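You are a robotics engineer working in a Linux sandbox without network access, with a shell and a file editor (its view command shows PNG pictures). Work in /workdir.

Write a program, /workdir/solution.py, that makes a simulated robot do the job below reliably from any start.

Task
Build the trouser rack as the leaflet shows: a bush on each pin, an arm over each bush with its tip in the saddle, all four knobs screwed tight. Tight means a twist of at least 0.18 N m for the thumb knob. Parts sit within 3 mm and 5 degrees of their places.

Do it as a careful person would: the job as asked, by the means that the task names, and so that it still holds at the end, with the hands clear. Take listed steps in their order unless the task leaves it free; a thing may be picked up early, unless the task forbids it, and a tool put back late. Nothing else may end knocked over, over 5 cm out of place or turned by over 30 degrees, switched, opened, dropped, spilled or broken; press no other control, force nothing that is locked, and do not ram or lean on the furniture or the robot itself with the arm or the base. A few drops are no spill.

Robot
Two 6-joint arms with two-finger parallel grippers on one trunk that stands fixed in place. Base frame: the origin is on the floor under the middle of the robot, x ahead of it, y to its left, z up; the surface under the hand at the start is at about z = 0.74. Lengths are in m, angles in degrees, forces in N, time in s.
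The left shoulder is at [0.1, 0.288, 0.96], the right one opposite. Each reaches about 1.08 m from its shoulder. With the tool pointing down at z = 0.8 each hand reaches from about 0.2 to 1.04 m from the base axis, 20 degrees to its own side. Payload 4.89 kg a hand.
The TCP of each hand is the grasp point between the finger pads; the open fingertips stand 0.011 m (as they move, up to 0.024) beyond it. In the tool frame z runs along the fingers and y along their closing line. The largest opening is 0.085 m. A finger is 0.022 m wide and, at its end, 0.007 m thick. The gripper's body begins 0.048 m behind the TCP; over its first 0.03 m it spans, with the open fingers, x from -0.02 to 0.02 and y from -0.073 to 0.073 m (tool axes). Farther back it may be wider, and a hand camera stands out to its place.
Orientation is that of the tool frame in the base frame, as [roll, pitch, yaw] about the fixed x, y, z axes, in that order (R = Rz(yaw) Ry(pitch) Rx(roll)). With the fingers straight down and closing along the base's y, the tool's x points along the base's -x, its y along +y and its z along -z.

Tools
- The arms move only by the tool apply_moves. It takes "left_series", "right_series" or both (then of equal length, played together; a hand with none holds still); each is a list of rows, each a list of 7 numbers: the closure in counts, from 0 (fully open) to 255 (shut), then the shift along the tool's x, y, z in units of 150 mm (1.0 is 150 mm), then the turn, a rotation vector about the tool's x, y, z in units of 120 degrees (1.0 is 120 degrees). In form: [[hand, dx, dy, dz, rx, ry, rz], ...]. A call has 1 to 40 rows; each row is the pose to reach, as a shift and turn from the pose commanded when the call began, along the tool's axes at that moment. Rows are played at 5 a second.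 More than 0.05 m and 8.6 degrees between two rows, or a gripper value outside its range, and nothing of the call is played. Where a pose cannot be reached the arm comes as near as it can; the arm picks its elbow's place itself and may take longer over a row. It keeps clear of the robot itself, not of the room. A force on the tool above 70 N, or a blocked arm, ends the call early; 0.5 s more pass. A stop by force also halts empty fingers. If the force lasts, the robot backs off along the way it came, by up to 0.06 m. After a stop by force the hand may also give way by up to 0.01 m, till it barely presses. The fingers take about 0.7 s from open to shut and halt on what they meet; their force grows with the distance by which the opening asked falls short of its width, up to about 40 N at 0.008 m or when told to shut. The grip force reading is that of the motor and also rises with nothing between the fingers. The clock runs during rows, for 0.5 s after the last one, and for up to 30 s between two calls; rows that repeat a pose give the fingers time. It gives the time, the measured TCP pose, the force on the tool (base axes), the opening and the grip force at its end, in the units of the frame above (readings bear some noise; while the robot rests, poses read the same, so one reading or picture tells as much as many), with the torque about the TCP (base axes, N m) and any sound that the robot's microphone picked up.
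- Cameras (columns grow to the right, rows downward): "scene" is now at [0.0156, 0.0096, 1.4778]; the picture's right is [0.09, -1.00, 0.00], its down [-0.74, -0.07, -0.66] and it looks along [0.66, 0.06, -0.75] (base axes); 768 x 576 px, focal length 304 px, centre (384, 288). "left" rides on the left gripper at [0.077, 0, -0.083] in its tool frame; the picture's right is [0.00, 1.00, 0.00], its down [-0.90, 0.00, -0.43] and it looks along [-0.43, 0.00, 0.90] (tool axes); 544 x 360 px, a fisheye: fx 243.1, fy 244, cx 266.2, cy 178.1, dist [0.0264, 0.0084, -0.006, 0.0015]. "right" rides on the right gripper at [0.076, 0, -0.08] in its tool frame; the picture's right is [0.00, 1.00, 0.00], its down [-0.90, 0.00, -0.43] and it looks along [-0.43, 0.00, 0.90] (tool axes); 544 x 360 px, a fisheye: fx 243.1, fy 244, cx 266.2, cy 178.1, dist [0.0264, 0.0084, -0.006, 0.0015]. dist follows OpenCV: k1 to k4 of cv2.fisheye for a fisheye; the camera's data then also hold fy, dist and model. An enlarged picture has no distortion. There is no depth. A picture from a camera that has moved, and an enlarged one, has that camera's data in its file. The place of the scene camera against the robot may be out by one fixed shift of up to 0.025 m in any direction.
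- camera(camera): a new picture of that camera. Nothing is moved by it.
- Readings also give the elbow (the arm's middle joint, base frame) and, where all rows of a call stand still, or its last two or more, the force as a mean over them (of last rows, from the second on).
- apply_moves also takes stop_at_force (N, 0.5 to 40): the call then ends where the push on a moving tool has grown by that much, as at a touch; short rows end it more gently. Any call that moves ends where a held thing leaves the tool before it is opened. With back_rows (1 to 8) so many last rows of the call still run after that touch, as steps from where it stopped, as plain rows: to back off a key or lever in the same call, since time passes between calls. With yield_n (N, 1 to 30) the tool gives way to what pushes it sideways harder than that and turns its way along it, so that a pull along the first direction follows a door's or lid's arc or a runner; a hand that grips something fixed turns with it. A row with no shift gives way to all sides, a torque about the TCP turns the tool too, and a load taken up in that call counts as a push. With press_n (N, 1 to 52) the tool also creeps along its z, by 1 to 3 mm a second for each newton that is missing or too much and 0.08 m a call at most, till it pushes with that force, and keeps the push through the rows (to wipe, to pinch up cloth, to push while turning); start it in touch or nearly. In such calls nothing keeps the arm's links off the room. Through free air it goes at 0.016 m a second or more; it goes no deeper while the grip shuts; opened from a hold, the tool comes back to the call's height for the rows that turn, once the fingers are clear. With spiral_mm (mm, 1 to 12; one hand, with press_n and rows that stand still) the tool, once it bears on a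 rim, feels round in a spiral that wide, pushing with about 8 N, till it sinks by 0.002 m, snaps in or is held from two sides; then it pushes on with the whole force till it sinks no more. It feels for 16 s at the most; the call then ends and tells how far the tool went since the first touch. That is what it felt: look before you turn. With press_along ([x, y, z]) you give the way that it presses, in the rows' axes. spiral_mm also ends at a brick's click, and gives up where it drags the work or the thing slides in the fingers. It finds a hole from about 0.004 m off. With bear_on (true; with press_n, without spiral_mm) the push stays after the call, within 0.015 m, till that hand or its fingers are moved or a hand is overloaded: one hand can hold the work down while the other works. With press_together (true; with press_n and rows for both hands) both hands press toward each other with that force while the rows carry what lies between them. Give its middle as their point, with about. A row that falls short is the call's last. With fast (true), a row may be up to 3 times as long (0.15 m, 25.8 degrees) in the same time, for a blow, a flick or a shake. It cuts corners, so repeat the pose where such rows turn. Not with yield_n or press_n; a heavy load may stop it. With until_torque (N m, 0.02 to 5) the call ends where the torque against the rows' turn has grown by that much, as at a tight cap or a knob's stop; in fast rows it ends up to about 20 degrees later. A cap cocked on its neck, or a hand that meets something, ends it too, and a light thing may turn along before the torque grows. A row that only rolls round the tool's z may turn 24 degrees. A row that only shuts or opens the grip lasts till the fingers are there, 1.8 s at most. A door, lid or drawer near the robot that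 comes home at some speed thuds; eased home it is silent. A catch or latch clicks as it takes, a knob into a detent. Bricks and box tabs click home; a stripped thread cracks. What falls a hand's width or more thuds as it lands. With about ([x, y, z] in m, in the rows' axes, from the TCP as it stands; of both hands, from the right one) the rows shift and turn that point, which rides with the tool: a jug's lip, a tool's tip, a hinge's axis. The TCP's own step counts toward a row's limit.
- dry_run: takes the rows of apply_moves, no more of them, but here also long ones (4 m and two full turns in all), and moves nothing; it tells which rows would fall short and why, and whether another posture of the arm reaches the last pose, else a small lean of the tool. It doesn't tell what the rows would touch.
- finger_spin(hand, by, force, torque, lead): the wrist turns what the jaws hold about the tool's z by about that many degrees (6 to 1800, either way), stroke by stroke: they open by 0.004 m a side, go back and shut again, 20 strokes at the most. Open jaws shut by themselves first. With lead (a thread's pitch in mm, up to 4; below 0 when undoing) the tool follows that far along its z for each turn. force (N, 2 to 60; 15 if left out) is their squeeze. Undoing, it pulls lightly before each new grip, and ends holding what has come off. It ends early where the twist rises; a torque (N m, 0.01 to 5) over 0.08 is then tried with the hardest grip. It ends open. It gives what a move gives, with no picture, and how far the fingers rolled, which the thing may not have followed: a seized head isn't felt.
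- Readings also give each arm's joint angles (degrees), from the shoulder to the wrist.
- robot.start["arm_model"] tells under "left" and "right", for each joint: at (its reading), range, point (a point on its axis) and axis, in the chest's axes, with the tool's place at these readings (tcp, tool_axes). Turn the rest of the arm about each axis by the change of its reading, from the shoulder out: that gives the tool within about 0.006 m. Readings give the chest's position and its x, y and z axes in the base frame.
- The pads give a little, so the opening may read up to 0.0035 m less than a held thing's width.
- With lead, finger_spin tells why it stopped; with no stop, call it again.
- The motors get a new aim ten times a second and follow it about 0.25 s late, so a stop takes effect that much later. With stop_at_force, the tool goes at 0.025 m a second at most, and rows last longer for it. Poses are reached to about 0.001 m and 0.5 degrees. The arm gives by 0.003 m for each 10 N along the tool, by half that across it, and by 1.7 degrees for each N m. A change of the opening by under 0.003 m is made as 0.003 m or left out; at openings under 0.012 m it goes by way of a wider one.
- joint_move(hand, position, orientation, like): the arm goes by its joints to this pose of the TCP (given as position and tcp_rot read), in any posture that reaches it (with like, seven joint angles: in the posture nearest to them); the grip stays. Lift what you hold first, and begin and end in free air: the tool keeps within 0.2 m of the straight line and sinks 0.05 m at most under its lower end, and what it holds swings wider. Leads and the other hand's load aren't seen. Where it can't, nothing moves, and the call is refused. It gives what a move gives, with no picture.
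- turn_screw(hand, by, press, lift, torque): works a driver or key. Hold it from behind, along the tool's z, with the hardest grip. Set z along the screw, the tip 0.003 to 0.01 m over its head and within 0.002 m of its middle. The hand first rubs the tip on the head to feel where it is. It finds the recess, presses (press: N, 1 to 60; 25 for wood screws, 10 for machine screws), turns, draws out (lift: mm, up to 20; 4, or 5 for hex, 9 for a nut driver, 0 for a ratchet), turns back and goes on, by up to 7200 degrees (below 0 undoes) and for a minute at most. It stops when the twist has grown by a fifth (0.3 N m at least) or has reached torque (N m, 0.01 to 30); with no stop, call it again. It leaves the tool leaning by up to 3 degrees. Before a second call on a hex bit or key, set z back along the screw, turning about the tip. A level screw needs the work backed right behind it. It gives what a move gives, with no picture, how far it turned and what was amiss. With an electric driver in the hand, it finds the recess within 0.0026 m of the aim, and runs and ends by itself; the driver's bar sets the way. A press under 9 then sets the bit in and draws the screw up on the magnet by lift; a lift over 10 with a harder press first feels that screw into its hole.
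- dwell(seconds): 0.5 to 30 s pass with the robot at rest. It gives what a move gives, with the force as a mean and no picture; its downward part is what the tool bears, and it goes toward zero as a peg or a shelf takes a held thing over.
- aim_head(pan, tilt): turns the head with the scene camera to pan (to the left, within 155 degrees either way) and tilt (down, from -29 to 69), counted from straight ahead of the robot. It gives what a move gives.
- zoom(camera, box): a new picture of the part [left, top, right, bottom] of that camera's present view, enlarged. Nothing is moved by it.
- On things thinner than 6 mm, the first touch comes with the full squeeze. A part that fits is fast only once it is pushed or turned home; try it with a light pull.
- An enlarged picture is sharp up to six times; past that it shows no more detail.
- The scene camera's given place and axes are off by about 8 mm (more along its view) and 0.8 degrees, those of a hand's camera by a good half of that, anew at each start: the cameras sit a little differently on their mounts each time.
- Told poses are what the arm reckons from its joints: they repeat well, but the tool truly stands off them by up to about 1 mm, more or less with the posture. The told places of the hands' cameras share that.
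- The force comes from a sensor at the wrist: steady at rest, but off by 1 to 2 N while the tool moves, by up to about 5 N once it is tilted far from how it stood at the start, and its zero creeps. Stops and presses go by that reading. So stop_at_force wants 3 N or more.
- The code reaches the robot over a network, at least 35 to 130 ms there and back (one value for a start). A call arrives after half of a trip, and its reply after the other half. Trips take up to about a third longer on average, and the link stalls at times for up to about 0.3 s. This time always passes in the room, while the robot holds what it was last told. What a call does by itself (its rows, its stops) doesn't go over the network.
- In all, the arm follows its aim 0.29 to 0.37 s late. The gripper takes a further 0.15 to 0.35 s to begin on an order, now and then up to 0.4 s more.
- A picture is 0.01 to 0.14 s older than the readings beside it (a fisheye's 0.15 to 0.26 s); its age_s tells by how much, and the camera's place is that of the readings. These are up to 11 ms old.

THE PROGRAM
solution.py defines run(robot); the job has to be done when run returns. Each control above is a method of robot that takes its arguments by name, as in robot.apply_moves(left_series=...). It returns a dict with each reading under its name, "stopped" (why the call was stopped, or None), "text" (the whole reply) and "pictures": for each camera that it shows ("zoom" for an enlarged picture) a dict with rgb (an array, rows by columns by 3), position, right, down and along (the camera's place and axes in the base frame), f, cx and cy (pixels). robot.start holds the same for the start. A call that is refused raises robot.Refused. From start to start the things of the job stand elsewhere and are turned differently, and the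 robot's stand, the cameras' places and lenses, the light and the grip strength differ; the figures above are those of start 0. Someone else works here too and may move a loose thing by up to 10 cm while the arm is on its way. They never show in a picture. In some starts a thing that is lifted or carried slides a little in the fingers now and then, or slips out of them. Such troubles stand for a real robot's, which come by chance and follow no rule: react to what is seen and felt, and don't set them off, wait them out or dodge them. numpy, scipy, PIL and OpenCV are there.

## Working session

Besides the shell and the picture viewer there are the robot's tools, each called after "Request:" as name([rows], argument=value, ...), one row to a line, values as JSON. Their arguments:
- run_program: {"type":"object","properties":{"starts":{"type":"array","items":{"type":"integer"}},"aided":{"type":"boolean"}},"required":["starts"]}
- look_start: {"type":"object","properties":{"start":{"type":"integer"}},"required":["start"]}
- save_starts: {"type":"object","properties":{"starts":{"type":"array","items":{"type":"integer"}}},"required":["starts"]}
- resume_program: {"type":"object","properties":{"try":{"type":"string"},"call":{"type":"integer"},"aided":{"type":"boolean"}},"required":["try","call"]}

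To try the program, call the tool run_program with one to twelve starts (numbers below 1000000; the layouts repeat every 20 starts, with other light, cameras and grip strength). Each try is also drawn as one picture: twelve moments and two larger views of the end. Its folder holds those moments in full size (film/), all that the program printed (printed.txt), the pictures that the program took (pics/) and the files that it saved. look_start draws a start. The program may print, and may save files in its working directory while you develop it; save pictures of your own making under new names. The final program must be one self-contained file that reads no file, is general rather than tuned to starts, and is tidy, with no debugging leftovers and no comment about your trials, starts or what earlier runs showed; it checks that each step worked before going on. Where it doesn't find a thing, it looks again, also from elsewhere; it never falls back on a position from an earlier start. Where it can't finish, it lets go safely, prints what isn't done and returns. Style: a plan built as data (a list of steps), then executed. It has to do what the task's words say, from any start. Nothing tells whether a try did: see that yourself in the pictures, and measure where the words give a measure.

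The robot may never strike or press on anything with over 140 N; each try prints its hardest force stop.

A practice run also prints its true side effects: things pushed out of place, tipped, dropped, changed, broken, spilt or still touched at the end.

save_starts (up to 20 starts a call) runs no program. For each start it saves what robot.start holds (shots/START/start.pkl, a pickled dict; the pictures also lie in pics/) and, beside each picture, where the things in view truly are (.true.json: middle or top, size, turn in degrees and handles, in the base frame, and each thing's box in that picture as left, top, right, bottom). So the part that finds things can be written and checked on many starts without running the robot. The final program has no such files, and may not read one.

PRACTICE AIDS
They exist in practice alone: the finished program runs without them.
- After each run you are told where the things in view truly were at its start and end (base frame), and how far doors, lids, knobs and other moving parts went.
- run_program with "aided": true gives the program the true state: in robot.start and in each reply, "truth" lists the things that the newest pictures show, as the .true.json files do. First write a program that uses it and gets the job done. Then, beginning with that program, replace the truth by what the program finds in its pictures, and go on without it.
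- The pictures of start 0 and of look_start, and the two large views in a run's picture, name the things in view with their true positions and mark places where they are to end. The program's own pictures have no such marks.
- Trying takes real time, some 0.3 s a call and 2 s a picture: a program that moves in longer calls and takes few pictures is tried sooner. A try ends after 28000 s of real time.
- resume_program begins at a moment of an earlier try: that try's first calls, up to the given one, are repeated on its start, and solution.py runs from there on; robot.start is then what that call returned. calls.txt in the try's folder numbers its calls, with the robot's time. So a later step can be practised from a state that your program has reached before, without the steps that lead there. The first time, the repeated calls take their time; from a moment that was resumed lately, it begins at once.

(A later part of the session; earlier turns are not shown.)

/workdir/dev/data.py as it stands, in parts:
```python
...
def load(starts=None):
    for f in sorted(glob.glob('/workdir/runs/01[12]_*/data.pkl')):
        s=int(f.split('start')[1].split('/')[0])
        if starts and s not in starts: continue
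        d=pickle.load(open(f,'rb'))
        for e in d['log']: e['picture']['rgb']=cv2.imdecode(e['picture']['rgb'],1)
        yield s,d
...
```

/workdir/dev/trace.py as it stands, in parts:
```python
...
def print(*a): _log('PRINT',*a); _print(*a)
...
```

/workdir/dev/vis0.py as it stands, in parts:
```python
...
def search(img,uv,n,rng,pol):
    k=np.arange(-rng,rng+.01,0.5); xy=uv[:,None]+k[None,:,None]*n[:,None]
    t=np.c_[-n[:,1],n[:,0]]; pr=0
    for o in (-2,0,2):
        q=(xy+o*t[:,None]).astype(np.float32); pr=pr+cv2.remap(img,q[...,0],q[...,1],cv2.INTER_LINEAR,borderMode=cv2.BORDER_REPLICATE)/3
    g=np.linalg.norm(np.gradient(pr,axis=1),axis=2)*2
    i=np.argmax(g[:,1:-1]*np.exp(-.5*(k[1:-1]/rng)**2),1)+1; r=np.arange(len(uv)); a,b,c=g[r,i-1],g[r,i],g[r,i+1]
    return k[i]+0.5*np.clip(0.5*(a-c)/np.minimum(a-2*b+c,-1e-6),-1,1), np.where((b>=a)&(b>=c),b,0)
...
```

```bash
cd /workdir
for s in 108 109; do f=runs/022_start$s/log.txt; n=$(grep -n "pin is not" $f | head -1 | cut -d: -f1); sed -n "$((n-26)),$((n))p" $f | grep -v "STOP\|choose"| cut -c1-135; echo; done
```

```text
 427.6 press F [-1.2 -0.2  4.5] err [ 0.  -0.2  1.2]
 430.8 press_home None
 434.9 examine #33 arm [133.   44.5  40.1] tilt 0.1 hd 0.1 m 0.64 | truth d[0.3 0.1 1.6] t0
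 434.9 carry_out ===== put the arm on the inner left pin True  real 547 call 250
 444.8 survey s96 a[  26 -383]0.99 a[  25 -316]0.99 k[  47 -447]1.19 k[ 160 -258]1.18
 452.8 examine #34 arm [ 143.3 -379.9   14.5] tilt 0.6 hd 0.1 m 0.70 | truth d[-0.2  0.6  1. ] t0
 459.1 feel False F [ 0.1 -0.1 -0.2] err [-0.3  0.3 -0.2]
 462.4 gauge #35 [-54.87  -0.09  12.54] axis [ 0.3  0.3 -0.1] gap 13.2 m 0.74 | truth d[-1.1  0.6  1.7] t0
 470.1 sight #36 bush [132.29 -45.41  30.  ] m 0.74 frame [675.    12.6  750.11  -1.05]
 474.7 sight #37 bush [ 131.99 -135.13   30.  ] m 0.77 frame [676.32  12.58 750.07  -1.05]
 477.2 gauge #38 [-54.77  -0.13  12.31] axis [ 0.3  0.4 -0.1] gap 13.2 m 0.79 | truth d[-0.6  1.   1.2] t1
 482.1 feel False F [0.4 0.3 3.7] err [-0.1  0.1  2.4]
 489.2 examine #39 arm [ 132.3 -134.8   43.7] tilt 0.9 hd -0.4 m 0.67 | truth d[-0.9  1.2  1.7] t1
 494.9 feel False F [-1.  -0.3  4.1] err [0.1 0.  1.8]
 496.8 press F [-1.9 -0.9 13.4] err [0.72 0.43 6.66]
 498.9 press F [-1.4 -0.8 20.1] err [1.32 0.63 9.76]
 501.2 press F [-0.7  0.1  5.2] err [0.1 0.1 1.2]
 504.4 press_home None
 508.5 examine #40 arm [ 134.2 -134.4   40.1] tilt 0.3 hd -0.2 m 0.71 | truth d[0.  0.2 1.7] t0
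 514.8 feel False F [-0.6 -0.1 -0.1] err [-0.6  0.1 -0.9]
 518.2 gauge #41 [-54.19  -0.07  11.53] axis [ 0.5 -0.5 -0. ] gap 13.2 m 0.80 | truth d[-1.2  0.3  1.8] t0
 523.8 sight #42 bush [132.25 -45.4   30.  ] m 0.73 frame [674.25  10.74 750.23  -0.21]
 528.4 PRINT Trying to put the arm on the outer right pin: the pin is not where the frame was last seen

 273.6 carry_out ===== put the bush on the inner right pin True  real 324 call 151
 294.7 carry_out ===== true up the right camera True [-3.98 -1.89  0.43  0.1  -0.49  0.56] real 346 call 161
 323.9 carry_out ===== true up the left camera True [ 0.23 -3.31 -2.92 -0.11 -0.11  0.12] real 369 call 172
 330.5 survey s65 a[  4 383]0.91 a[ -1 319]0.88 k[156 258]1.13 k[ 32 258]1.10
 339.1 examine #21 arm [161.3 366.4  14. ] tilt 0.7 hd 1.6 m 0.64 | truth d[ 0.1 -0.7 -0.3] t0
 345.5 feel False F [0.  0.3 0.4] err [-0.   0.3  0.2]
 348.7 gauge #22 [-70.44  -0.05  13.89] axis [-0.1  0.1 -0.1] gap 13.7 m 0.61 | truth d[ 0.2 -0.1  0.8] t0
 355.7 sight #23 bush [132.  45.  30.] m 0.75 frame [641.75 -72.67 748.12   7.72]
 361.8 sight #24 bush [132. 135.  30.] m 0.80 frame [641.76 -73.19 748.03   7.72]
 364.4 gauge #25 [-69.76   0.17  13.53] axis [-0.1  0.2  0. ] gap 13.1 m 0.74 | truth d[-1. -0.  1.] t0
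 369.6 feel True F [-0.1  0.2  0.2] err [ 0.7 -0.3  3.2]
 376.6 examine #26 arm [132.5 134.   43.9] tilt 0.5 hd 7.4 m 0.70 | truth d[-0.8  0.1  0.9] t1
 382.2 feel False F [-0.9  0.5  8. ] err [-0.5  0.2  3.2]
 384.5 press F [-4.7  3.1 21.1] err [ 0.43 -0.05  6.9 ]
 386.6 press F [-7.6  3.4 28.8] err [ 0.53  0.15 10.5 ]
 388.9 press F [-3.1  1.6 11.5] err [0.1 0.3 1.3]
 392.1 press_home None
 396.3 examine #27 arm [133.9 133.9  40.1] tilt 0.6 hd 7.3 m 0.63 | truth d[-0.4 -0.8  0.1] t0
 402.6 feel False F [0.3 0.5 0.2] err [0.1 0.4 0.1]
 405.8 gauge #28 [-54.62   0.19  12.95] axis [0.4 0.4 0.1] gap 13.1 m 0.74 | truth d[-0.6 -0.6 -0. ] t0
 410.8 sight #29 bush [132.23  45.44  30.  ] m 0.68 frame [641.81 -73.33 747.99   7.76]
 416.9 PRINT Trying to put the arm on the outer left pin: the pin is not where the frame was last seen
```

```bash
cd /workdir; cat > dev/yaws.py <<'E'
import sys,glob,re,pickle,numpy as np
for d in sorted(glob.glob(f'/workdir/runs/{sys.argv[1]}_*')):
    ST=pickle.load(open(d+'/state.pkl','rb')); L=open(d+'/log.txt').read().split('\n'); out=[]; F=0; z=None
    for i,l in enumerate(L):
        m=re.search(r'press F \[(.*?)\]',l)
        if m: F=max(F,float(m[1].split()[2]))
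        m=re.search(r'examine #\d+ arm \[(.*?)\]',l)
        if m and float(m[1].split()[2])>35 and z is None: z=float(m[1].split()[2])
        if '=====' in l:
            if 'put the arm' in l and 'True' in l:
                P=np.array(ST[int(l.split()[-1])]['frame']); hd=float(re.search(r'hd (\S+)',L[i-1])[1])
                out.append('%5.2f z%.0f F%2.0f'%(np.degrees(np.arctan2(P[1,0],P[0,0]))-hd,z,F))
            F=0; z=None
    print(d[-3:],' | '.join(out))
E
python3 dev/yaws.py 022; sed -n '/arm on the inner right pin True/,/knob on the outer left pin True/p' runs/022_start100/log.txt | cut -c1-135
```

```text
100 -0.15 z41 F 0 | -0.07 z50 F20 | -0.31 z47 F19 |  0.45 z51 F26
101  0.51 z46 F31 | -0.45 z52 F21 |  0.16 z46 F24 |  0.84 z50 F32
104  1.07 z50 F31 |  0.01 z49 F30 | -0.12 z50 F20 |  0.44 z51 F30
107 -0.46 z50 F23 | -0.92 z52 F30 | -0.08 z40 F 0 | -0.07 z47 F22
108 -0.30 z48 F29 | -1.15 z41 F18
109 
111  0.25 z50 F19 | -0.94 z52 F19 |  0.04 z45 F29 |  1.21 z40 F 0
113  0.35 z48 F30 | -0.81 z52 F31 |  0.07 z48 F21 |  0.19 z50 F21
114 -0.08 z49 F22 | -0.12 z42 F21 | -0.11 z37 F20 |  0.99 z48 F28
115  0.35 z43 F24 | -0.53 z49 F20 |  0.05 z51 F25 |  0.16 z44 F27
 588.3 carry_out ===== put the arm on the inner right pin True  real 778 call 348
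 598.2 survey s136 k[146 262]1.31 k[ 49 272]1.22 k[124 372]0.71 k[124 314]0.67
 607.5 examine #49 knob [157.5 260.4  -0.1] tilt 0.2 hd -2.0 m 0.56 | truth d[ 0.5 -0.3  1.5] t0
 607.5 choose [157.6 260.4  26.1] yaw -2 lean [0. 0.] room 6.6 floor 3.5
 615.3 feel False F [-0.2  0.2  1.5] err [-0.3 -0.8  0.4]
 618.7 gauge #50 [ 0.37 -0.1  26.31] axis [-4.2 -0.5  0.1] gap 26.8 m 0.47 | truth d[ 0.5 -0.2  1.8] t0
 618.7 choose [130.4 135.4  72.9] yaw 2 lean [-0. -4.] room 9.2 floor 50.3
 620.4 STOP call 364 stopped in row 5 (left hand): the held thing left the tool; the commanded pose is now the measured one
 620.4 PRINT Trying to put the knob on the outer left pin: the left hand did not get to its place (stopped in row 5 (left hand): the he
 630.8 examine #51 knob [135.7 188.7  17.1] tilt 82.0 hd 24.2 m 0.27 | truth d[-18.2 -43.2  11.2] t0
 630.8 choose [131.5 207.8  34.2] yaw 83 lean [-33. -15.] room -7.0 floor 0.5
 637.5 STOP call 375 stopped in row 9 (left hand): the force on the tool changed by as much as was asked; the commanded pose now lies o
 637.5 feel True F [0.  1.  2.7] err [-4.  10.9 15.9]
 637.5 PRINT Trying to put the knob on the outer left pin: the fingers met something on their way down to the knob
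 649.7 examine #52 knob [137.8 195.2  11.1] tilt 22.8 hd -62.0 m 0.19 | truth d[-14.6 -47.9  12. ] t0
 649.7 choose [141.  183.3  36. ] yaw 56 lean [28.  6.] room -5.5 floor -1.7
 656.3 STOP call 386 stopped in row 8 (left hand): the force on the tool changed by as much as was asked; the commanded pose now lies o
 656.3 feel True F [2.6 0.6 0.5] err [  3.2 -11.8  22.5]
 656.3 PRINT Trying to put the knob on the outer left pin: the fingers met something on their way down to the knob
 667.5 examine #53 knob [138.3 181.4  15. ] tilt 102.2 hd -52.4 m 0.98 | truth d[-15.4 -50.4   6.1] t0
 667.5 choose [135.4 194.   32.1] yaw 92 lean [-12.  -9.] room -8.1 floor 7.2
 671.4 PRINT Trying to put the knob on the outer left pin: the knob is no longer where it was seen
 683.6 examine #54 knob [128.1 180.2  -5.4] tilt 0.0 hd -10.0 m 0.00 | truth d[-25.4 -60.4  -3.9] t0
 687.7 survey s157 k[142 241]1.27 k[ 49 272]1.22 k[124 381]0.67 k[122 311]0.63
 697.0 examine #55 knob [155.2 239.4   0. ] tilt 0.2 hd -93.5 m 0.55 | truth d[-0.2 -0.4  1.6] t0
 697.0 choose [152.4 238.1  27.7] yaw 26 lean [ 5. -9.] room 9.5 floor 3.7
 704.4 feel False F [0.4 0.4 1.3] err [ 0.2 -0.6 -0. ]
 707.8 gauge #56 [ 1.74 -0.45 27.69] axis [-11.8   2.6 -58.1] gap 26.8 m 0.57 | truth d[0.2 0.2 0.7] t0
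 707.8 choose [ -3.4 387.8  26.5] yaw 23 lean [  7. -10.] room 65.5 floor 2.2
 714.4 STOP call 420 stopped in row 8 (left hand): the force on the tool changed by as much as was asked; the commanded pose now lies o
 714.4 feel True F [0.7 0.3 2.2] err [0.5 0.4 2.6]
 717.0 put_down knob [  0.4 390.4   0.6] tilt 0.0 hd -98.2 m 0.57 | truth d[-63.4 117.9   2.1] t0
 724.8 examine #57 knob [  0.4 390.6  -0.1] tilt 0.3 hd -6.6 m 0.52 | truth d[0.6 0.  1.5] t0
 724.8 choose [  0.5 390.6  26.1] yaw 23 lean [-0.  0.] room 68.9 floor 3.5
 731.5 feel False F [0.2 0.  1.4] err [-0.3  0.3 -0.1]
 734.7 gauge #58 [ 0.17  0.22 26.62] axis [ -4.7  -2.8 -27.7] gap 26.8 m 0.49 | truth d[1.  0.4 0.8] t0
 734.7 choose [130.  136.1  73.1] yaw -0 lean [-3. -5.] room 8.8 floor 49.5
 741.1 sight #59 pin [131.94 135.17   0.  ] m 0.55 frame [683.48 113.27 748.82   1.75]
 743.5 gauge #60 [ 0.38  0.11 22.67] axis [ -3.5  -2.8 -27.9] gap 26.8 m 0.52 | truth d[ 0.7 -0.4  0.6] t6
 747.0 press F [-0.7  3.1  3.5] err [-0.14  0.09  0.45]
 752.8 press F [-4.1  0.1  1.1] err [-0.31  0.44 -0.76]
 754.3 press F [-3.1  1.2 -2.4] err [-0.21  0.44 -1.66]
 755.8 press F [ 0.6  0.6 -3.2] err [ 0.39  0.14 -0.42]
 755.8 start_thread True free [0.3 0.5 1.4]
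 771.5 examine #61 knob [132.8 135.5  52.4] tilt 0.1 hd 179.2 m 0.61 | truth d[ 0.1 -0.2  0.8] t0
 771.5 carry_out ===== put the knob on the outer left pin True  real 1040 call 454
```

```bash
cd /workdir; ls dev dev/src; wc -l dev/src/*; cat dev/build.sh; ls
```

```text
runs 014,015 INVALID (resume script opened fingers; set hand.grip=SHUT on resume). t_dim.py: sleeve r really 6.7 (varies), bore 7.36, sleeve end -40.2
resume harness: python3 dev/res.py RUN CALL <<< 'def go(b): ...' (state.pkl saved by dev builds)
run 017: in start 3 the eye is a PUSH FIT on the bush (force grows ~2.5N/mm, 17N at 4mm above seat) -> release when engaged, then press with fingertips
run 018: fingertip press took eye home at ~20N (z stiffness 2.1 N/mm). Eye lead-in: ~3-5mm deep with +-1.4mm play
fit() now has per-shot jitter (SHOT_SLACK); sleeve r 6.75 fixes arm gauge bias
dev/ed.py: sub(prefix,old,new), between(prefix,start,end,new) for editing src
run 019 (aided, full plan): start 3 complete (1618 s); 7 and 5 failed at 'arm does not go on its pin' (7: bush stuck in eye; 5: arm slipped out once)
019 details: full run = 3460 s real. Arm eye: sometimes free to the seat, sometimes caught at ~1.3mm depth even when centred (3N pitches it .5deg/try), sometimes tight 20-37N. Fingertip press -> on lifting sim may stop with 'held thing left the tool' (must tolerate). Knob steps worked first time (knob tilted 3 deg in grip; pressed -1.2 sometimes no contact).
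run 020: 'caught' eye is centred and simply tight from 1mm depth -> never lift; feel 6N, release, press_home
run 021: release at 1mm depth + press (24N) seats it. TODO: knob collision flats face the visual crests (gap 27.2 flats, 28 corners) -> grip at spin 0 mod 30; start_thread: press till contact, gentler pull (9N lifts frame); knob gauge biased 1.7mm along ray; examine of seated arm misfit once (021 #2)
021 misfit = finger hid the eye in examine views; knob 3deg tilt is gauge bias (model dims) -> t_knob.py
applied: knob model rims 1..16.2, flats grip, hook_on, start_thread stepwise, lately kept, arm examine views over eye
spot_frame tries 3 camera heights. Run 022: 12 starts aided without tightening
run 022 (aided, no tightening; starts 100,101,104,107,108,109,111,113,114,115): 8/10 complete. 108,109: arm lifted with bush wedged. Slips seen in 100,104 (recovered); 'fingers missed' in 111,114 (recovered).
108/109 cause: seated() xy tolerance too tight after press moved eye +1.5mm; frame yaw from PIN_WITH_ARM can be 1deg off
dev:
ba.py
ba2.py
base.py
build.sh
collect.py
data.py
ed.py
exp1.py
geo.py
geo2.py
lib.py
m0.npy
mont.py
mounts.pkl
res.py
shot0.py
show.py
src
t_cal.py
t_dim.py
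t_fr.py
t_fr2.py
t_gauge.py
t_knob.py
t_noise.py
t_pair.py
t_pin.py
t_rec.py
t_sight.py
t_spot.py
trace.py
vis0.py
yaws.py

dev/src:
00_head.py
10_pose.py
20_solids.py
30_vision.py
40_find.py
45_recognise.py
50_hand.py
55_bench.py
60_setup.py
65_handle.py
70_build.py
80_plan.py
   24 dev/src/00_head.py
   73 dev/src/10_pose.py
  194 dev/src/20_solids.py
  168 dev/src/30_vision.py
   55 dev/src/40_find.py
   60 dev/src/45_recognise.py
  147 dev/src/50_hand.py
  151 dev/src/55_bench.py
  121 dev/src/60_setup.py
  128 dev/src/65_handle.py
  180 dev/src/70_build.py
   57 dev/src/80_plan.py
 1358 total
#!/bin/bash
# build.sh final | build.sh dev [python snippet]
cd /workdir/dev; cat src/*.py > ../solution.py
if [ "$1" = dev ]; then cat trace.py >> ../solution.py; echo "$2" >> ../solution.py; fi
python3 -m py_compile ../solution.py && rm -rf ../__pycache__; wc -l ../solution.py
dev
pics
runs
shots
solution.py
start0
```

```bash
cd /workdir/dev/src; cat 00_head.py 10_pose.py 20_solids.py 30_vision.py
```

```text
"""Builds the trouser rack in the leaflet's order: four bushes, four arms, four knobs.

Every part is found by fitting a solid model of it to the edges in the hand cameras' pictures.
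Lengths are in m, angles in degrees, poses are 4 x 4 matrices.
"""
import collections
import itertools

import cv2
import numpy as np
from scipy.spatial.transform import Rotation

MM = 0.001
X, Y, Z = np.eye(3)


class Failed(Exception):
    """A step did not work out."""


class Moved(Failed):
    """The frame is not where it was."""


# ---------------------------------------------------------------------------------------- poses

def unit(v):
    return v / np.maximum(np.linalg.norm(v, axis=-1, keepdims=True), 1e-12)


def wrap(degrees):
    return (degrees + 180.0) % 360.0 - 180.0


def shift(*v):
    pose = np.eye(4)
    pose[:3, 3] = np.ravel(v)
    return pose


def raised(pose, mm):
    return shift(mm * MM * Z) @ pose


def turn(axis, degrees=1.0):
    pose = np.eye(4)
    pose[:3, :3] = cv2.Rodrigues(np.radians(degrees) * np.asarray(axis, float))[0]
    return pose


def inverse(pose):
    return np.linalg.inv(pose)


def place(pose, points):
    return np.asarray(points, float) @ pose[:3, :3].T + pose[:3, 3]


def origin(pose):
    return pose[:3, 3].copy()


def rotation(pose):
    return Rotation.from_matrix(pose[:3, :3]).as_rotvec(degrees=True)


def turn_about(point, motion):
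    return shift(point) @ motion @ shift(-np.asarray(point))


def angle_between(a, b):
    return np.degrees(np.arctan2(np.linalg.norm(np.cross(a, b)), np.dot(a, b)))


def swing(a, b):
    """The rotation vector of the shortest turn from direction a to direction b."""
    return unit(np.cross(a, b)) * angle_between(a, b)


def heading(v):
    return np.degrees(np.arctan2(v[1], v[0]))


def distance(a, b):
    return float(np.linalg.norm(np.subtract(a, b)))


def tool_pose(point, yaw=0.0, lean=(0.0, 0.0, 0.0)):
    """The tool pointing down, turned by yaw and then leant by a level rotation vector."""
    return shift(point) @ turn(lean) @ turn(Z, yaw) @ turn(Y, 180)


def yaw_and_lean(tool):
    lean = swing(Z, -tool[:3, 2])
    return heading(-(turn(-lean) @ tool)[:3, 0]), lean


# --------------------------------------------------------------------------------------- solids

class Cylinder:
    """A cylinder between two points, given in mm. Only the named rims and sides show as edges."""

    def __init__(self, a, b, radius, rims=(0, 1), sides=True, solid=True, flutes=0):
        self.a, self.radius, self.solid = np.array(a) * MM, radius * MM, solid
        self.length, self.axis = distance(a, b) * MM, unit(np.subtract(b, a))
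        self.crest = self.radius + (0.5 * MM if flutes else 0.0)
        u = unit(np.cross(Y, self.axis))
        v = np.cross(self.axis, u)

        def rim(t):
            r = self.radius + (self.crest - self.radius) * np.cos(flutes * t)
            return r * (np.cos(t) * u + np.sin(t) * v)

        t = np.linspace(0, 2 * np.pi, int(16 + 5 * radius), endpoint=False)[:, None]
        self.rims = [(self.a + k * self.length * self.axis + rim(t), unit(rim(t + 1e-3) - rim(t)))
                     for k in rims]
        n = int(min(self.length / MM, 8 + self.length / (3 * MM))) if sides else 0
        self.spine = self.a + (np.arange(n)[:, None] + 0.5) / max(n, 1) * self.length * self.axis

    def edges(self, eye):
        out = eye - self.a - ((eye - self.a) @ self.axis) * self.axis
        c = min(self.radius / np.linalg.norm(out), 1.0)
        side = np.sqrt(1 - c * c) * np.cross(self.axis, unit(out))
        radius = (self.radius + 2 * self.crest) / 3
        along = np.tile(self.axis, (len(self.spine), 1))
        return self.rims + [(self.spine + radius * (c * unit(out) + s * side), along) for s in (-1, 1)]

    def blocks(self, eye, rays):
        skin = 0.1 * MM
        start, climb = (eye - self.a) @ self.axis, rays @ self.axis + 1e-12
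        o, d = eye - self.a - start * self.axis, rays - climb[:, None] * self.axis
        a, b = (d * d).sum(1) + 1e-18, d @ o
        square = b * b - a * (o @ o - (2 * self.radius - self.crest - skin) ** 2)
        root = np.sqrt(np.maximum(square, 0))
        ends = (skin - start) / climb, (self.length - skin - start) / climb
        enter = np.maximum((-b - root) / a, np.minimum(*ends))
        leave = np.minimum((-b + root) / a, np.maximum(*ends))
        return (square > 0) & (enter < np.minimum(leave, 1)) & (leave > 0)

    def clearance(self, points):
        along = (points - self.a) @ self.axis
        out = np.linalg.norm(points - self.a - along[:, None] * self.axis, axis=1) - self.crest
        return outside(np.c_[out, abs(along - self.length / 2) - self.length / 2])


class Line:
    """A straight edge between two points, given in mm."""

    solid = False

    def __init__(self, a, b, spacing):
        points = np.linspace(a, b, int(distance(a, b) / spacing) + 2)[1:-1] * MM
        self.line = points, np.tile(unit(np.subtract(b, a)), (len(points), 1))

    def edges(self, eye):
        return [self.line]


class Box:
    """A box between two corners, given in mm, that hides and blocks but shows no edges."""

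    solid = True

    def __init__(self, a, b):
        self.low, self.high = np.minimum(a, b) * MM, np.maximum(a, b) * MM

    def edges(self, eye):
        return []

    def blocks(self, eye, rays):
        skin = 0.1 * MM
        a, b = (self.low + skin - eye) / (rays + 1e-12), (self.high - skin - eye) / (rays + 1e-12)
        enter, leave = np.minimum(a, b).max(1), np.maximum(a, b).min(1)
        return (enter < np.minimum(leave, 1)) & (leave > 0)

    def clearance(self, points):
        return outside(np.maximum(self.low - points, points - self.high))

    def lattice(self):
        return np.array(list(itertools.product(*np.linspace(self.low, self.high, 4).T)))


def outside(excess):
    """Signed distance to a solid, from how far a point lies beyond each of its bounds."""
    return np.linalg.norm(np.maximum(excess, 0), axis=1) + np.minimum(excess.max(1), 0)


class Body:
    def __init__(self, name, middle, *solids):
        self.name, self.middle, self.solids = name, np.array(middle) * MM, solids


class Thing:
    """A body at a pose; match is the share of its edges that the pictures bear out."""

    def __init__(self, body, pose, match=0.0):
        self.body, self.pose, self.match = body, pose, match
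        self.middle, self.axis = place(pose, body.middle), pose[:3, 2]

    def moved(self, motion):
        return Thing(self.body, motion @ self.pose, self.match)

    def edges(self, eye):
        eye = place(inverse(self.pose), eye)
        points, tangents = zip(*(line for solid in self.body.solids for line in solid.edges(eye)))
        return place(self.pose, np.vstack(points)), np.vstack(tangents) @ self.pose[:3, :3].T

    def hides(self, eye, points):
        back = inverse(self.pose)
        eye, rays = place(back, eye), (points - eye) @ back[:3, :3].T
        return np.any([solid.blocks(eye, rays) for solid in self.body.solids if solid.solid], axis=0)

    def clearance(self, points):
        points = place(inverse(self.pose), np.atleast_2d(points))
        return np.min([solid.clearance(points) for solid in self.body.solids if solid.solid], axis=0)


# The frame's x runs from the saddles to the pins, and its origin lies on the work board.
PIN_X, PIN_YS = 132, (135, 45, -135, -45)
RAIL_TOP, ARM_AXIS, BUSH_TOP, PIN_TOP = 30, 40, 46.6, 54
BOTH = (-1, 1)
FRAME = Body("frame", (0, 0, RAIL_TOP),
             Box((114, -200, 0), (150, 200, 29.6)),
             Box((-130, -200, 0), (-150, 200, 29.6)),
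             *(Box((-131, 180 * s, 0), (115, 200 * s, 29.6)) for s in BOTH),
             *(Box((-131, 199 * s, 4), (145, 206 * s, 24)) for s in BOTH),
             *(Box((-147, y + 9.6 * s, 30), (-133, y + 12 * s, 46.7)) for y in PIN_YS for s in BOTH),
             *(Cylinder((PIN_X, y, RAIL_TOP), (PIN_X, y, PIN_TOP - 1), 3, rims=(1,)) for y in PIN_YS),
             *(Line((x, -180, z), (x, 180, z), 6) for x in (-149.5, -130.5, 114.5, 149.5) for z in (0, 29.5)),
             *(Line((-130, y, z), (114, y, z), 6) for y in (-199.5, -180.5, 180.5, 199.5) for z in (0, 29.5)))
# What the hands keep off besides: the arms' rests, and all that lies or stands behind the board.
SURROUNDINGS = Body("surroundings", (0, 0, 0),
                    *(Box((120 * r, 297 * s, 0), (140 * r, 398 * s, 8)) for r in BOTH for s in BOTH),
                    Box((205, -400, 20), (600, 400, 135)),
                    Box((245, -900, 0), (600, 900, 270)))
PIN_END = Body("pin", (0, 0, 48),
               Cylinder((0, 0, 48), (0, 0, PIN_TOP - 1), 3, rims=(1,)),
               Cylinder((0, 0, 50), (0, 0, PIN_TOP), 2, rims=(1,), sides=False))
BARE_PIN = Body("pin", (0, 0, 48), *PIN_END.solids, Cylinder((0, 0, 34), (0, 0, 47.25), 3, rims=(1,)))
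PIN_WITH_ARM = Body("pin", (0, 0, 48), *PIN_END.solids,
                    Cylinder((0, 0, 40), (0, 0, BUSH_TOP), 7.1, rims=(1,), sides=False),
                    Cylinder((0, 0, 34), (0, 0, 46), 12.5, rims=(1,), sides=False))
BUSH = Body("bush", (0, 0, 7),
            Cylinder((0, 0, 0), (0, 0, 4), 11),
            Cylinder((0, 0, 3), (0, 0, 16.6), 7, rims=(1,)),
            Cylinder((0, 0, 0), (0, 0, 16.6), 3.35, sides=False, solid=False))
KNOB = Body("knob", (0, 0, 8.6), Cylinder((0, 0, 1), (0, 0, 16.2), 13.45, flutes=12))
# An arm's origin is the middle of its eye, and its x runs from the tip to the eye.
EYE = Body("eye", (0, 0, 0),
           Cylinder((0, 0, -6), (0, 0, 6), 12.5),
           Cylinder((0, 0, -6), (0, 0, 6), 7.4, sides=False, solid=False),
           Cylinder((-40, 0, 0), (-11, 0, 0), 6, rims=()))
ARM = Body("arm", (-135, 0, 0), *EYE.solids,
           Cylinder((-242, 0, 0), (-40.2, 0, 0), 6.75),
           Cylinder((-282, 0, 0), (-242, 0, 0), 6, rims=(0,)))
ROD = Body("arm", (0, 0, 0), *ARM.solids)     # an arm that turns about its eye


def fingertip(gap):
    """How far the fingertips stand beyond the TCP at this opening."""
    return np.interp(gap, [0.0, 0.014, 0.028, 0.04, 0.052, 0.07, 0.085],
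                     [23.6, 23.6, 23.0, 21.7, 19.8, 15.6, 10.4]) * MM


def gripper(gap):
    """The fingers, their links and the palm in the tool's frame; only the pads show as edges."""
    y, z = gap / 2 / MM, fingertip(gap) / MM
    solids = [Box((-38, -40, -150), (38, 40, -64))]
    for s in BOTH:
        face, back = y * s, (y + 6.6) * s
        solids += [Line((11, back, z - 37), (11, back, z - 4), 1),
                   Line((-11, face, z - 37), (-11, face, z - 4), 1),
                   Line((11, face, z - 37.5), (11, back, z - 37.5), 0.5),
                   Line((8.8, face, z), (8.8, back, z), 0.4),
                   Box((-11, face, z - 37.5), (11, back, z - 3)),
                   Box((-8.8, face, z - 7), (8.8, back, z)),
                   Box((-7.5, (y + 4) * s, z - 40), (7.5, (y + 13.5) * s, z - 9)),
                   Box((-14, (y + 7) * s, z - 50), (14, (y + 15) * s, z - 38)),
                   Box((-14, (y + 10) * s, z - 62), (14, (y + 31) * s, z - 42)),
                   Box((-20, (y / 2 + 4.5) * s, -70), (20, (y + 14) * s, z - 50)),
                   Box((-14, 25 * s, -95), (14, (62 + y / 4) * s, z - 62))]
    return Body("gripper", (0, 0, z), *solids)


def hull(gap):
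    """Points all through the gripper, its camera and the wrist, in the tool's frame."""
    boxes = [solid for solid in gripper(gap).solids if solid.solid]
    boxes += [Box((38, -22, -112), (100, 22, -68)), Box((-45, -45, -290), (45, 45, -150))]
    return np.vstack([box.lattice() for box in boxes])


# ------------------------------------------------------------------------- fitting to pictures

SHOT_SLACK = (0.15, 0.15, 0.6)      # mm that a shot may be out by, across and along the line of sight


def told_pose(picture):
    pose = shift(picture["position"])
    axes = np.column_stack([picture[name] for name in ("right", "down", "along")])
    pose[:3, :3] = Rotation.from_matrix(axes).as_matrix()
    return pose


def sample(image, pixels):
    pixels = pixels.astype(np.float32)
    return cv2.remap(image, pixels[..., 0], pixels[..., 1], cv2.INTER_LINEAR)


class Shot:
    """A picture with its camera's pose and, for a hand camera, the tool's pose and opening."""

    def __init__(self, picture, camera, tool=None, gap=None):
        self.picture, self.camera, self.tool, self.gap = picture, camera, tool, gap
        self.rgb = np.asarray(picture["rgb"], np.float32)
        self.size = np.array(self.rgb.shape[1::-1])
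        self.screens = [] if tool is None else [Thing(gripper(gap), tool)]
        self.fields = {}

    @property
    def eye(self):
        return origin(self.camera)

    def project(self, points):
        v, lens = (points - self.eye) @ self.camera[:3, :3], self.picture
        if "dist" in lens:
            out = np.hypot(v[..., 0], v[..., 1]) + 1e-9
            angle = np.arctan2(out, v[..., 2])
            scale = angle * np.polyval(np.r_[lens["dist"][::-1], 1], angle ** 2) / out
        else:
            scale = 1 / np.maximum(v[..., 2], 1e-4)
        return v[..., :2] * (scale * lens["f"])[..., None] + [lens["cx"] - 0.5, lens["cy"] - 0.5]

    def box_round(self, point, radius):
        half = min(self.picture["f"] * radius / distance(point, self.eye), self.size.min() / 2)
        middle = np.clip(self.project(np.array([point]))[0], half, self.size - half)
        return np.r_[middle - half, middle + half]

    def shows(self, points, screens=()):
        pixels = self.project(points)
        shown = ((pixels > 3) & (pixels < self.size - 4)).all(1)
        for thing in [*screens, *self.screens]:
            shown[shown] = ~thing.hides(self.eye, points[shown])
        return shown

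    def field(self, point, grain):
        """The edges, as doubled-angle vectors, of the picture shrunk to this grain at the point."""
        own = max((point - self.eye) @ self.camera[:3, 2], 0.05) / self.picture["f"]
        level = max(0, round(2 * np.log2(grain / own)))
        if level not in self.fields:
            width = round(self.size[0] * 2 ** (-level / 2))
            scale = width / self.size[0]
            rgb = cv2.resize(self.rgb, None, fx=scale, fy=scale, interpolation=cv2.INTER_AREA)
            light = cv2.GaussianBlur(rgb.mean(2), (0, 0), 4) + 10
            rgb = cv2.GaussianBlur(rgb, (0, 0), 0.7 if level else 0.9)
            gx, gy = cv2.Scharr(rgb, -1, 1, 0) / 32, cv2.Scharr(rgb, -1, 0, 1) / 32
            doubled = np.dstack([(gx * gx - gy * gy).sum(2), 2 * (gx * gy).sum(2)])
            self.fields[level] = doubled * (2.5 / light[..., None]), scale
        return self.fields[level]


class Outline:
    """The edges of a thing that one shot should show."""

    def __init__(self, thing, shot, grain, screens):
        points, tangents = thing.edges(shot.eye)
        shown = shot.shows(points, [thing, *screens])
        self.thing, self.shot, self.points = thing, shot, points[shown]
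        self.field, self.scale = shot.field(self.points.mean(0) if shown.any() else thing.middle, grain)
        along = unit(self.pixels(self.points + 1e-4 * tangents[shown]) - self.pixels(self.points))
        self.normals = along[:, ::-1] * [-1, 1]
        nx, ny = self.normals.T
        self.doubled = np.c_[nx * nx - ny * ny, 2 * nx * ny].astype(np.float32)

    def pixels(self, points):
        return (self.shot.project(points) + 0.5) * self.scale - 0.5

    def strength(self, pixels):
        """How strong an edge of each point's direction is at these pixels; 1 is a faint one."""
        a, b = np.moveaxis(sample(self.field, pixels), -1, 0)
        aligned = a * self.doubled[:, :1] + b * self.doubled[:, 1:]
        return np.sqrt(np.maximum(2 * aligned - np.hypot(a, b), 0))

    def nearest_edges(self):
        """The way along each normal to the likeliest edge, in pixels, and how sure that edge is."""
        steps = np.arange(-5.0, 5.1, 0.5)
        profile = self.strength(self.pixels(self.points)[:, None] + steps[:, None] * self.normals[:, None])
        before, here, after = profile[:, :-4], profile[:, 2:-2], profile[:, 4:]
        peaks = (here >= profile[:, 1:-3]) & (here >= profile[:, 3:-1])
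        best = np.argmax(peaks * here / (here + 3) * np.exp(-steps[2:-2] ** 2 / 18), axis=1)
        a, b, c, peak = (v[np.arange(len(best)), best] for v in (before, here, after, peaks))
        way = steps[2:-2][best] + np.clip((c - a) / np.maximum(2 * (2 * b - a - c), 1e-6), -0.6, 0.6)
        return way, peak * b * b / (b * b + 1)

    def slopes(self):
        """Pixels along each normal per mm and per degree that the thing moves in its own axes."""
        here, axes = self.pixels(self.points), self.thing.pose[:3, :3]
        per_mm = np.column_stack([((self.pixels(self.points + 0.1 * MM * axis) - here) * self.normals).sum(1)
                                  for axis in axes.T]) * 10
        return np.c_[per_mm, np.radians(np.cross((self.points - self.thing.middle) @ axes / MM, per_mm))]


def outlines(thing, shots, grain, screens):
    found = (Outline(thing, shot, grain * MM, screens) for shot in shots)
    return [outline for outline in found if len(outline.points) > 5]


def nudged(thing, step):
    """The thing moved in its own axes by (x, y, z in mm, then a rotation vector in degrees)."""
    return Thing(thing.body, thing.pose @ shift(step[:3] * MM) @ turn_about(thing.body.middle, turn(step[3:])))


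def fit(thing, shots, slack, grains, screens=(), rounds=3):
    """Draws a thing onto the edges in the shots, at ever finer grain (mm a pixel).

    The slack tells how far it is likely to be off, in the form that nudged takes. As no shot's pose
    is exact, each of them may show the thing shifted a little further.
    """
    mixes = np.zeros((len(shots), 6, 6 + 3 * len(shots)))
    for k, shot in enumerate(shots):
        sightline = (thing.middle - shot.eye) @ thing.pose[:3, :3]
        mixes[k, :, :6], mixes[k, :3, 6 + 3 * k:9 + 3 * k] = np.eye(6), turn(swing(Z, sightline))[:3, :3]
    stiffness = np.diag(1 / np.maximum(np.r_[slack, SHOT_SLACK * len(shots)], 1e-4) ** 2)
    step, match = np.zeros(len(stiffness)), 0.0
    for grain in np.repeat(grains, rounds):
        seen = [(*outline.nearest_edges(), outline.slopes() @ mix) for shot, mix in zip(shots, mixes)
                for outline in outlines(nudged(thing, mix @ step), [shot], grain, screens)]
        if not seen:
            return Thing(thing.body, thing.pose)
        way, sure, slopes = (np.concatenate(v) for v in zip(*seen))
        change = np.zeros_like(step)
        for spread in (3.0, 2.0, 1.4, 1.0, 0.8):
            weighted = slopes.T * (sure / (1 + ((way - slopes @ change) / spread) ** 2) ** 2)
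            change = np.linalg.solve(weighted @ slopes + stiffness, weighted @ way - stiffness @ step)
        match = float(np.mean(sure * np.exp(-(way - slopes @ change) ** 2 / 1.5)))
        step += change
    return Thing(thing.body, nudged(thing, step[:6]).pose, match)


def lattice(reach, step):
    """Offsets within this reach (x, y, z in mm), a step apart."""
    lines = [np.arange(-int(r / step), int(r / step) + 1) * step * MM for r in reach]
    return np.stack(np.meshgrid(*lines), -1).reshape(-1, 3)


def scan(thing, shots, offsets, grain, screens=()):
    """The thing shifted by that one of the offsets at which its edges are borne out best."""
    total, count = np.zeros(len(offsets)), 1
    for outline in outlines(thing, shots, grain, screens):
        strength = outline.strength(outline.pixels(outline.points[:, None] + offsets))
        total += (strength / (strength + 2)).sum(0)
        count += len(strength)
    best = np.argmax(total)
    return Thing(thing.body, shift(offsets[best]) @ thing.pose, total[best] / count)


def ranked(things):
    return sorted(things, key=lambda thing: -thing.match)
```

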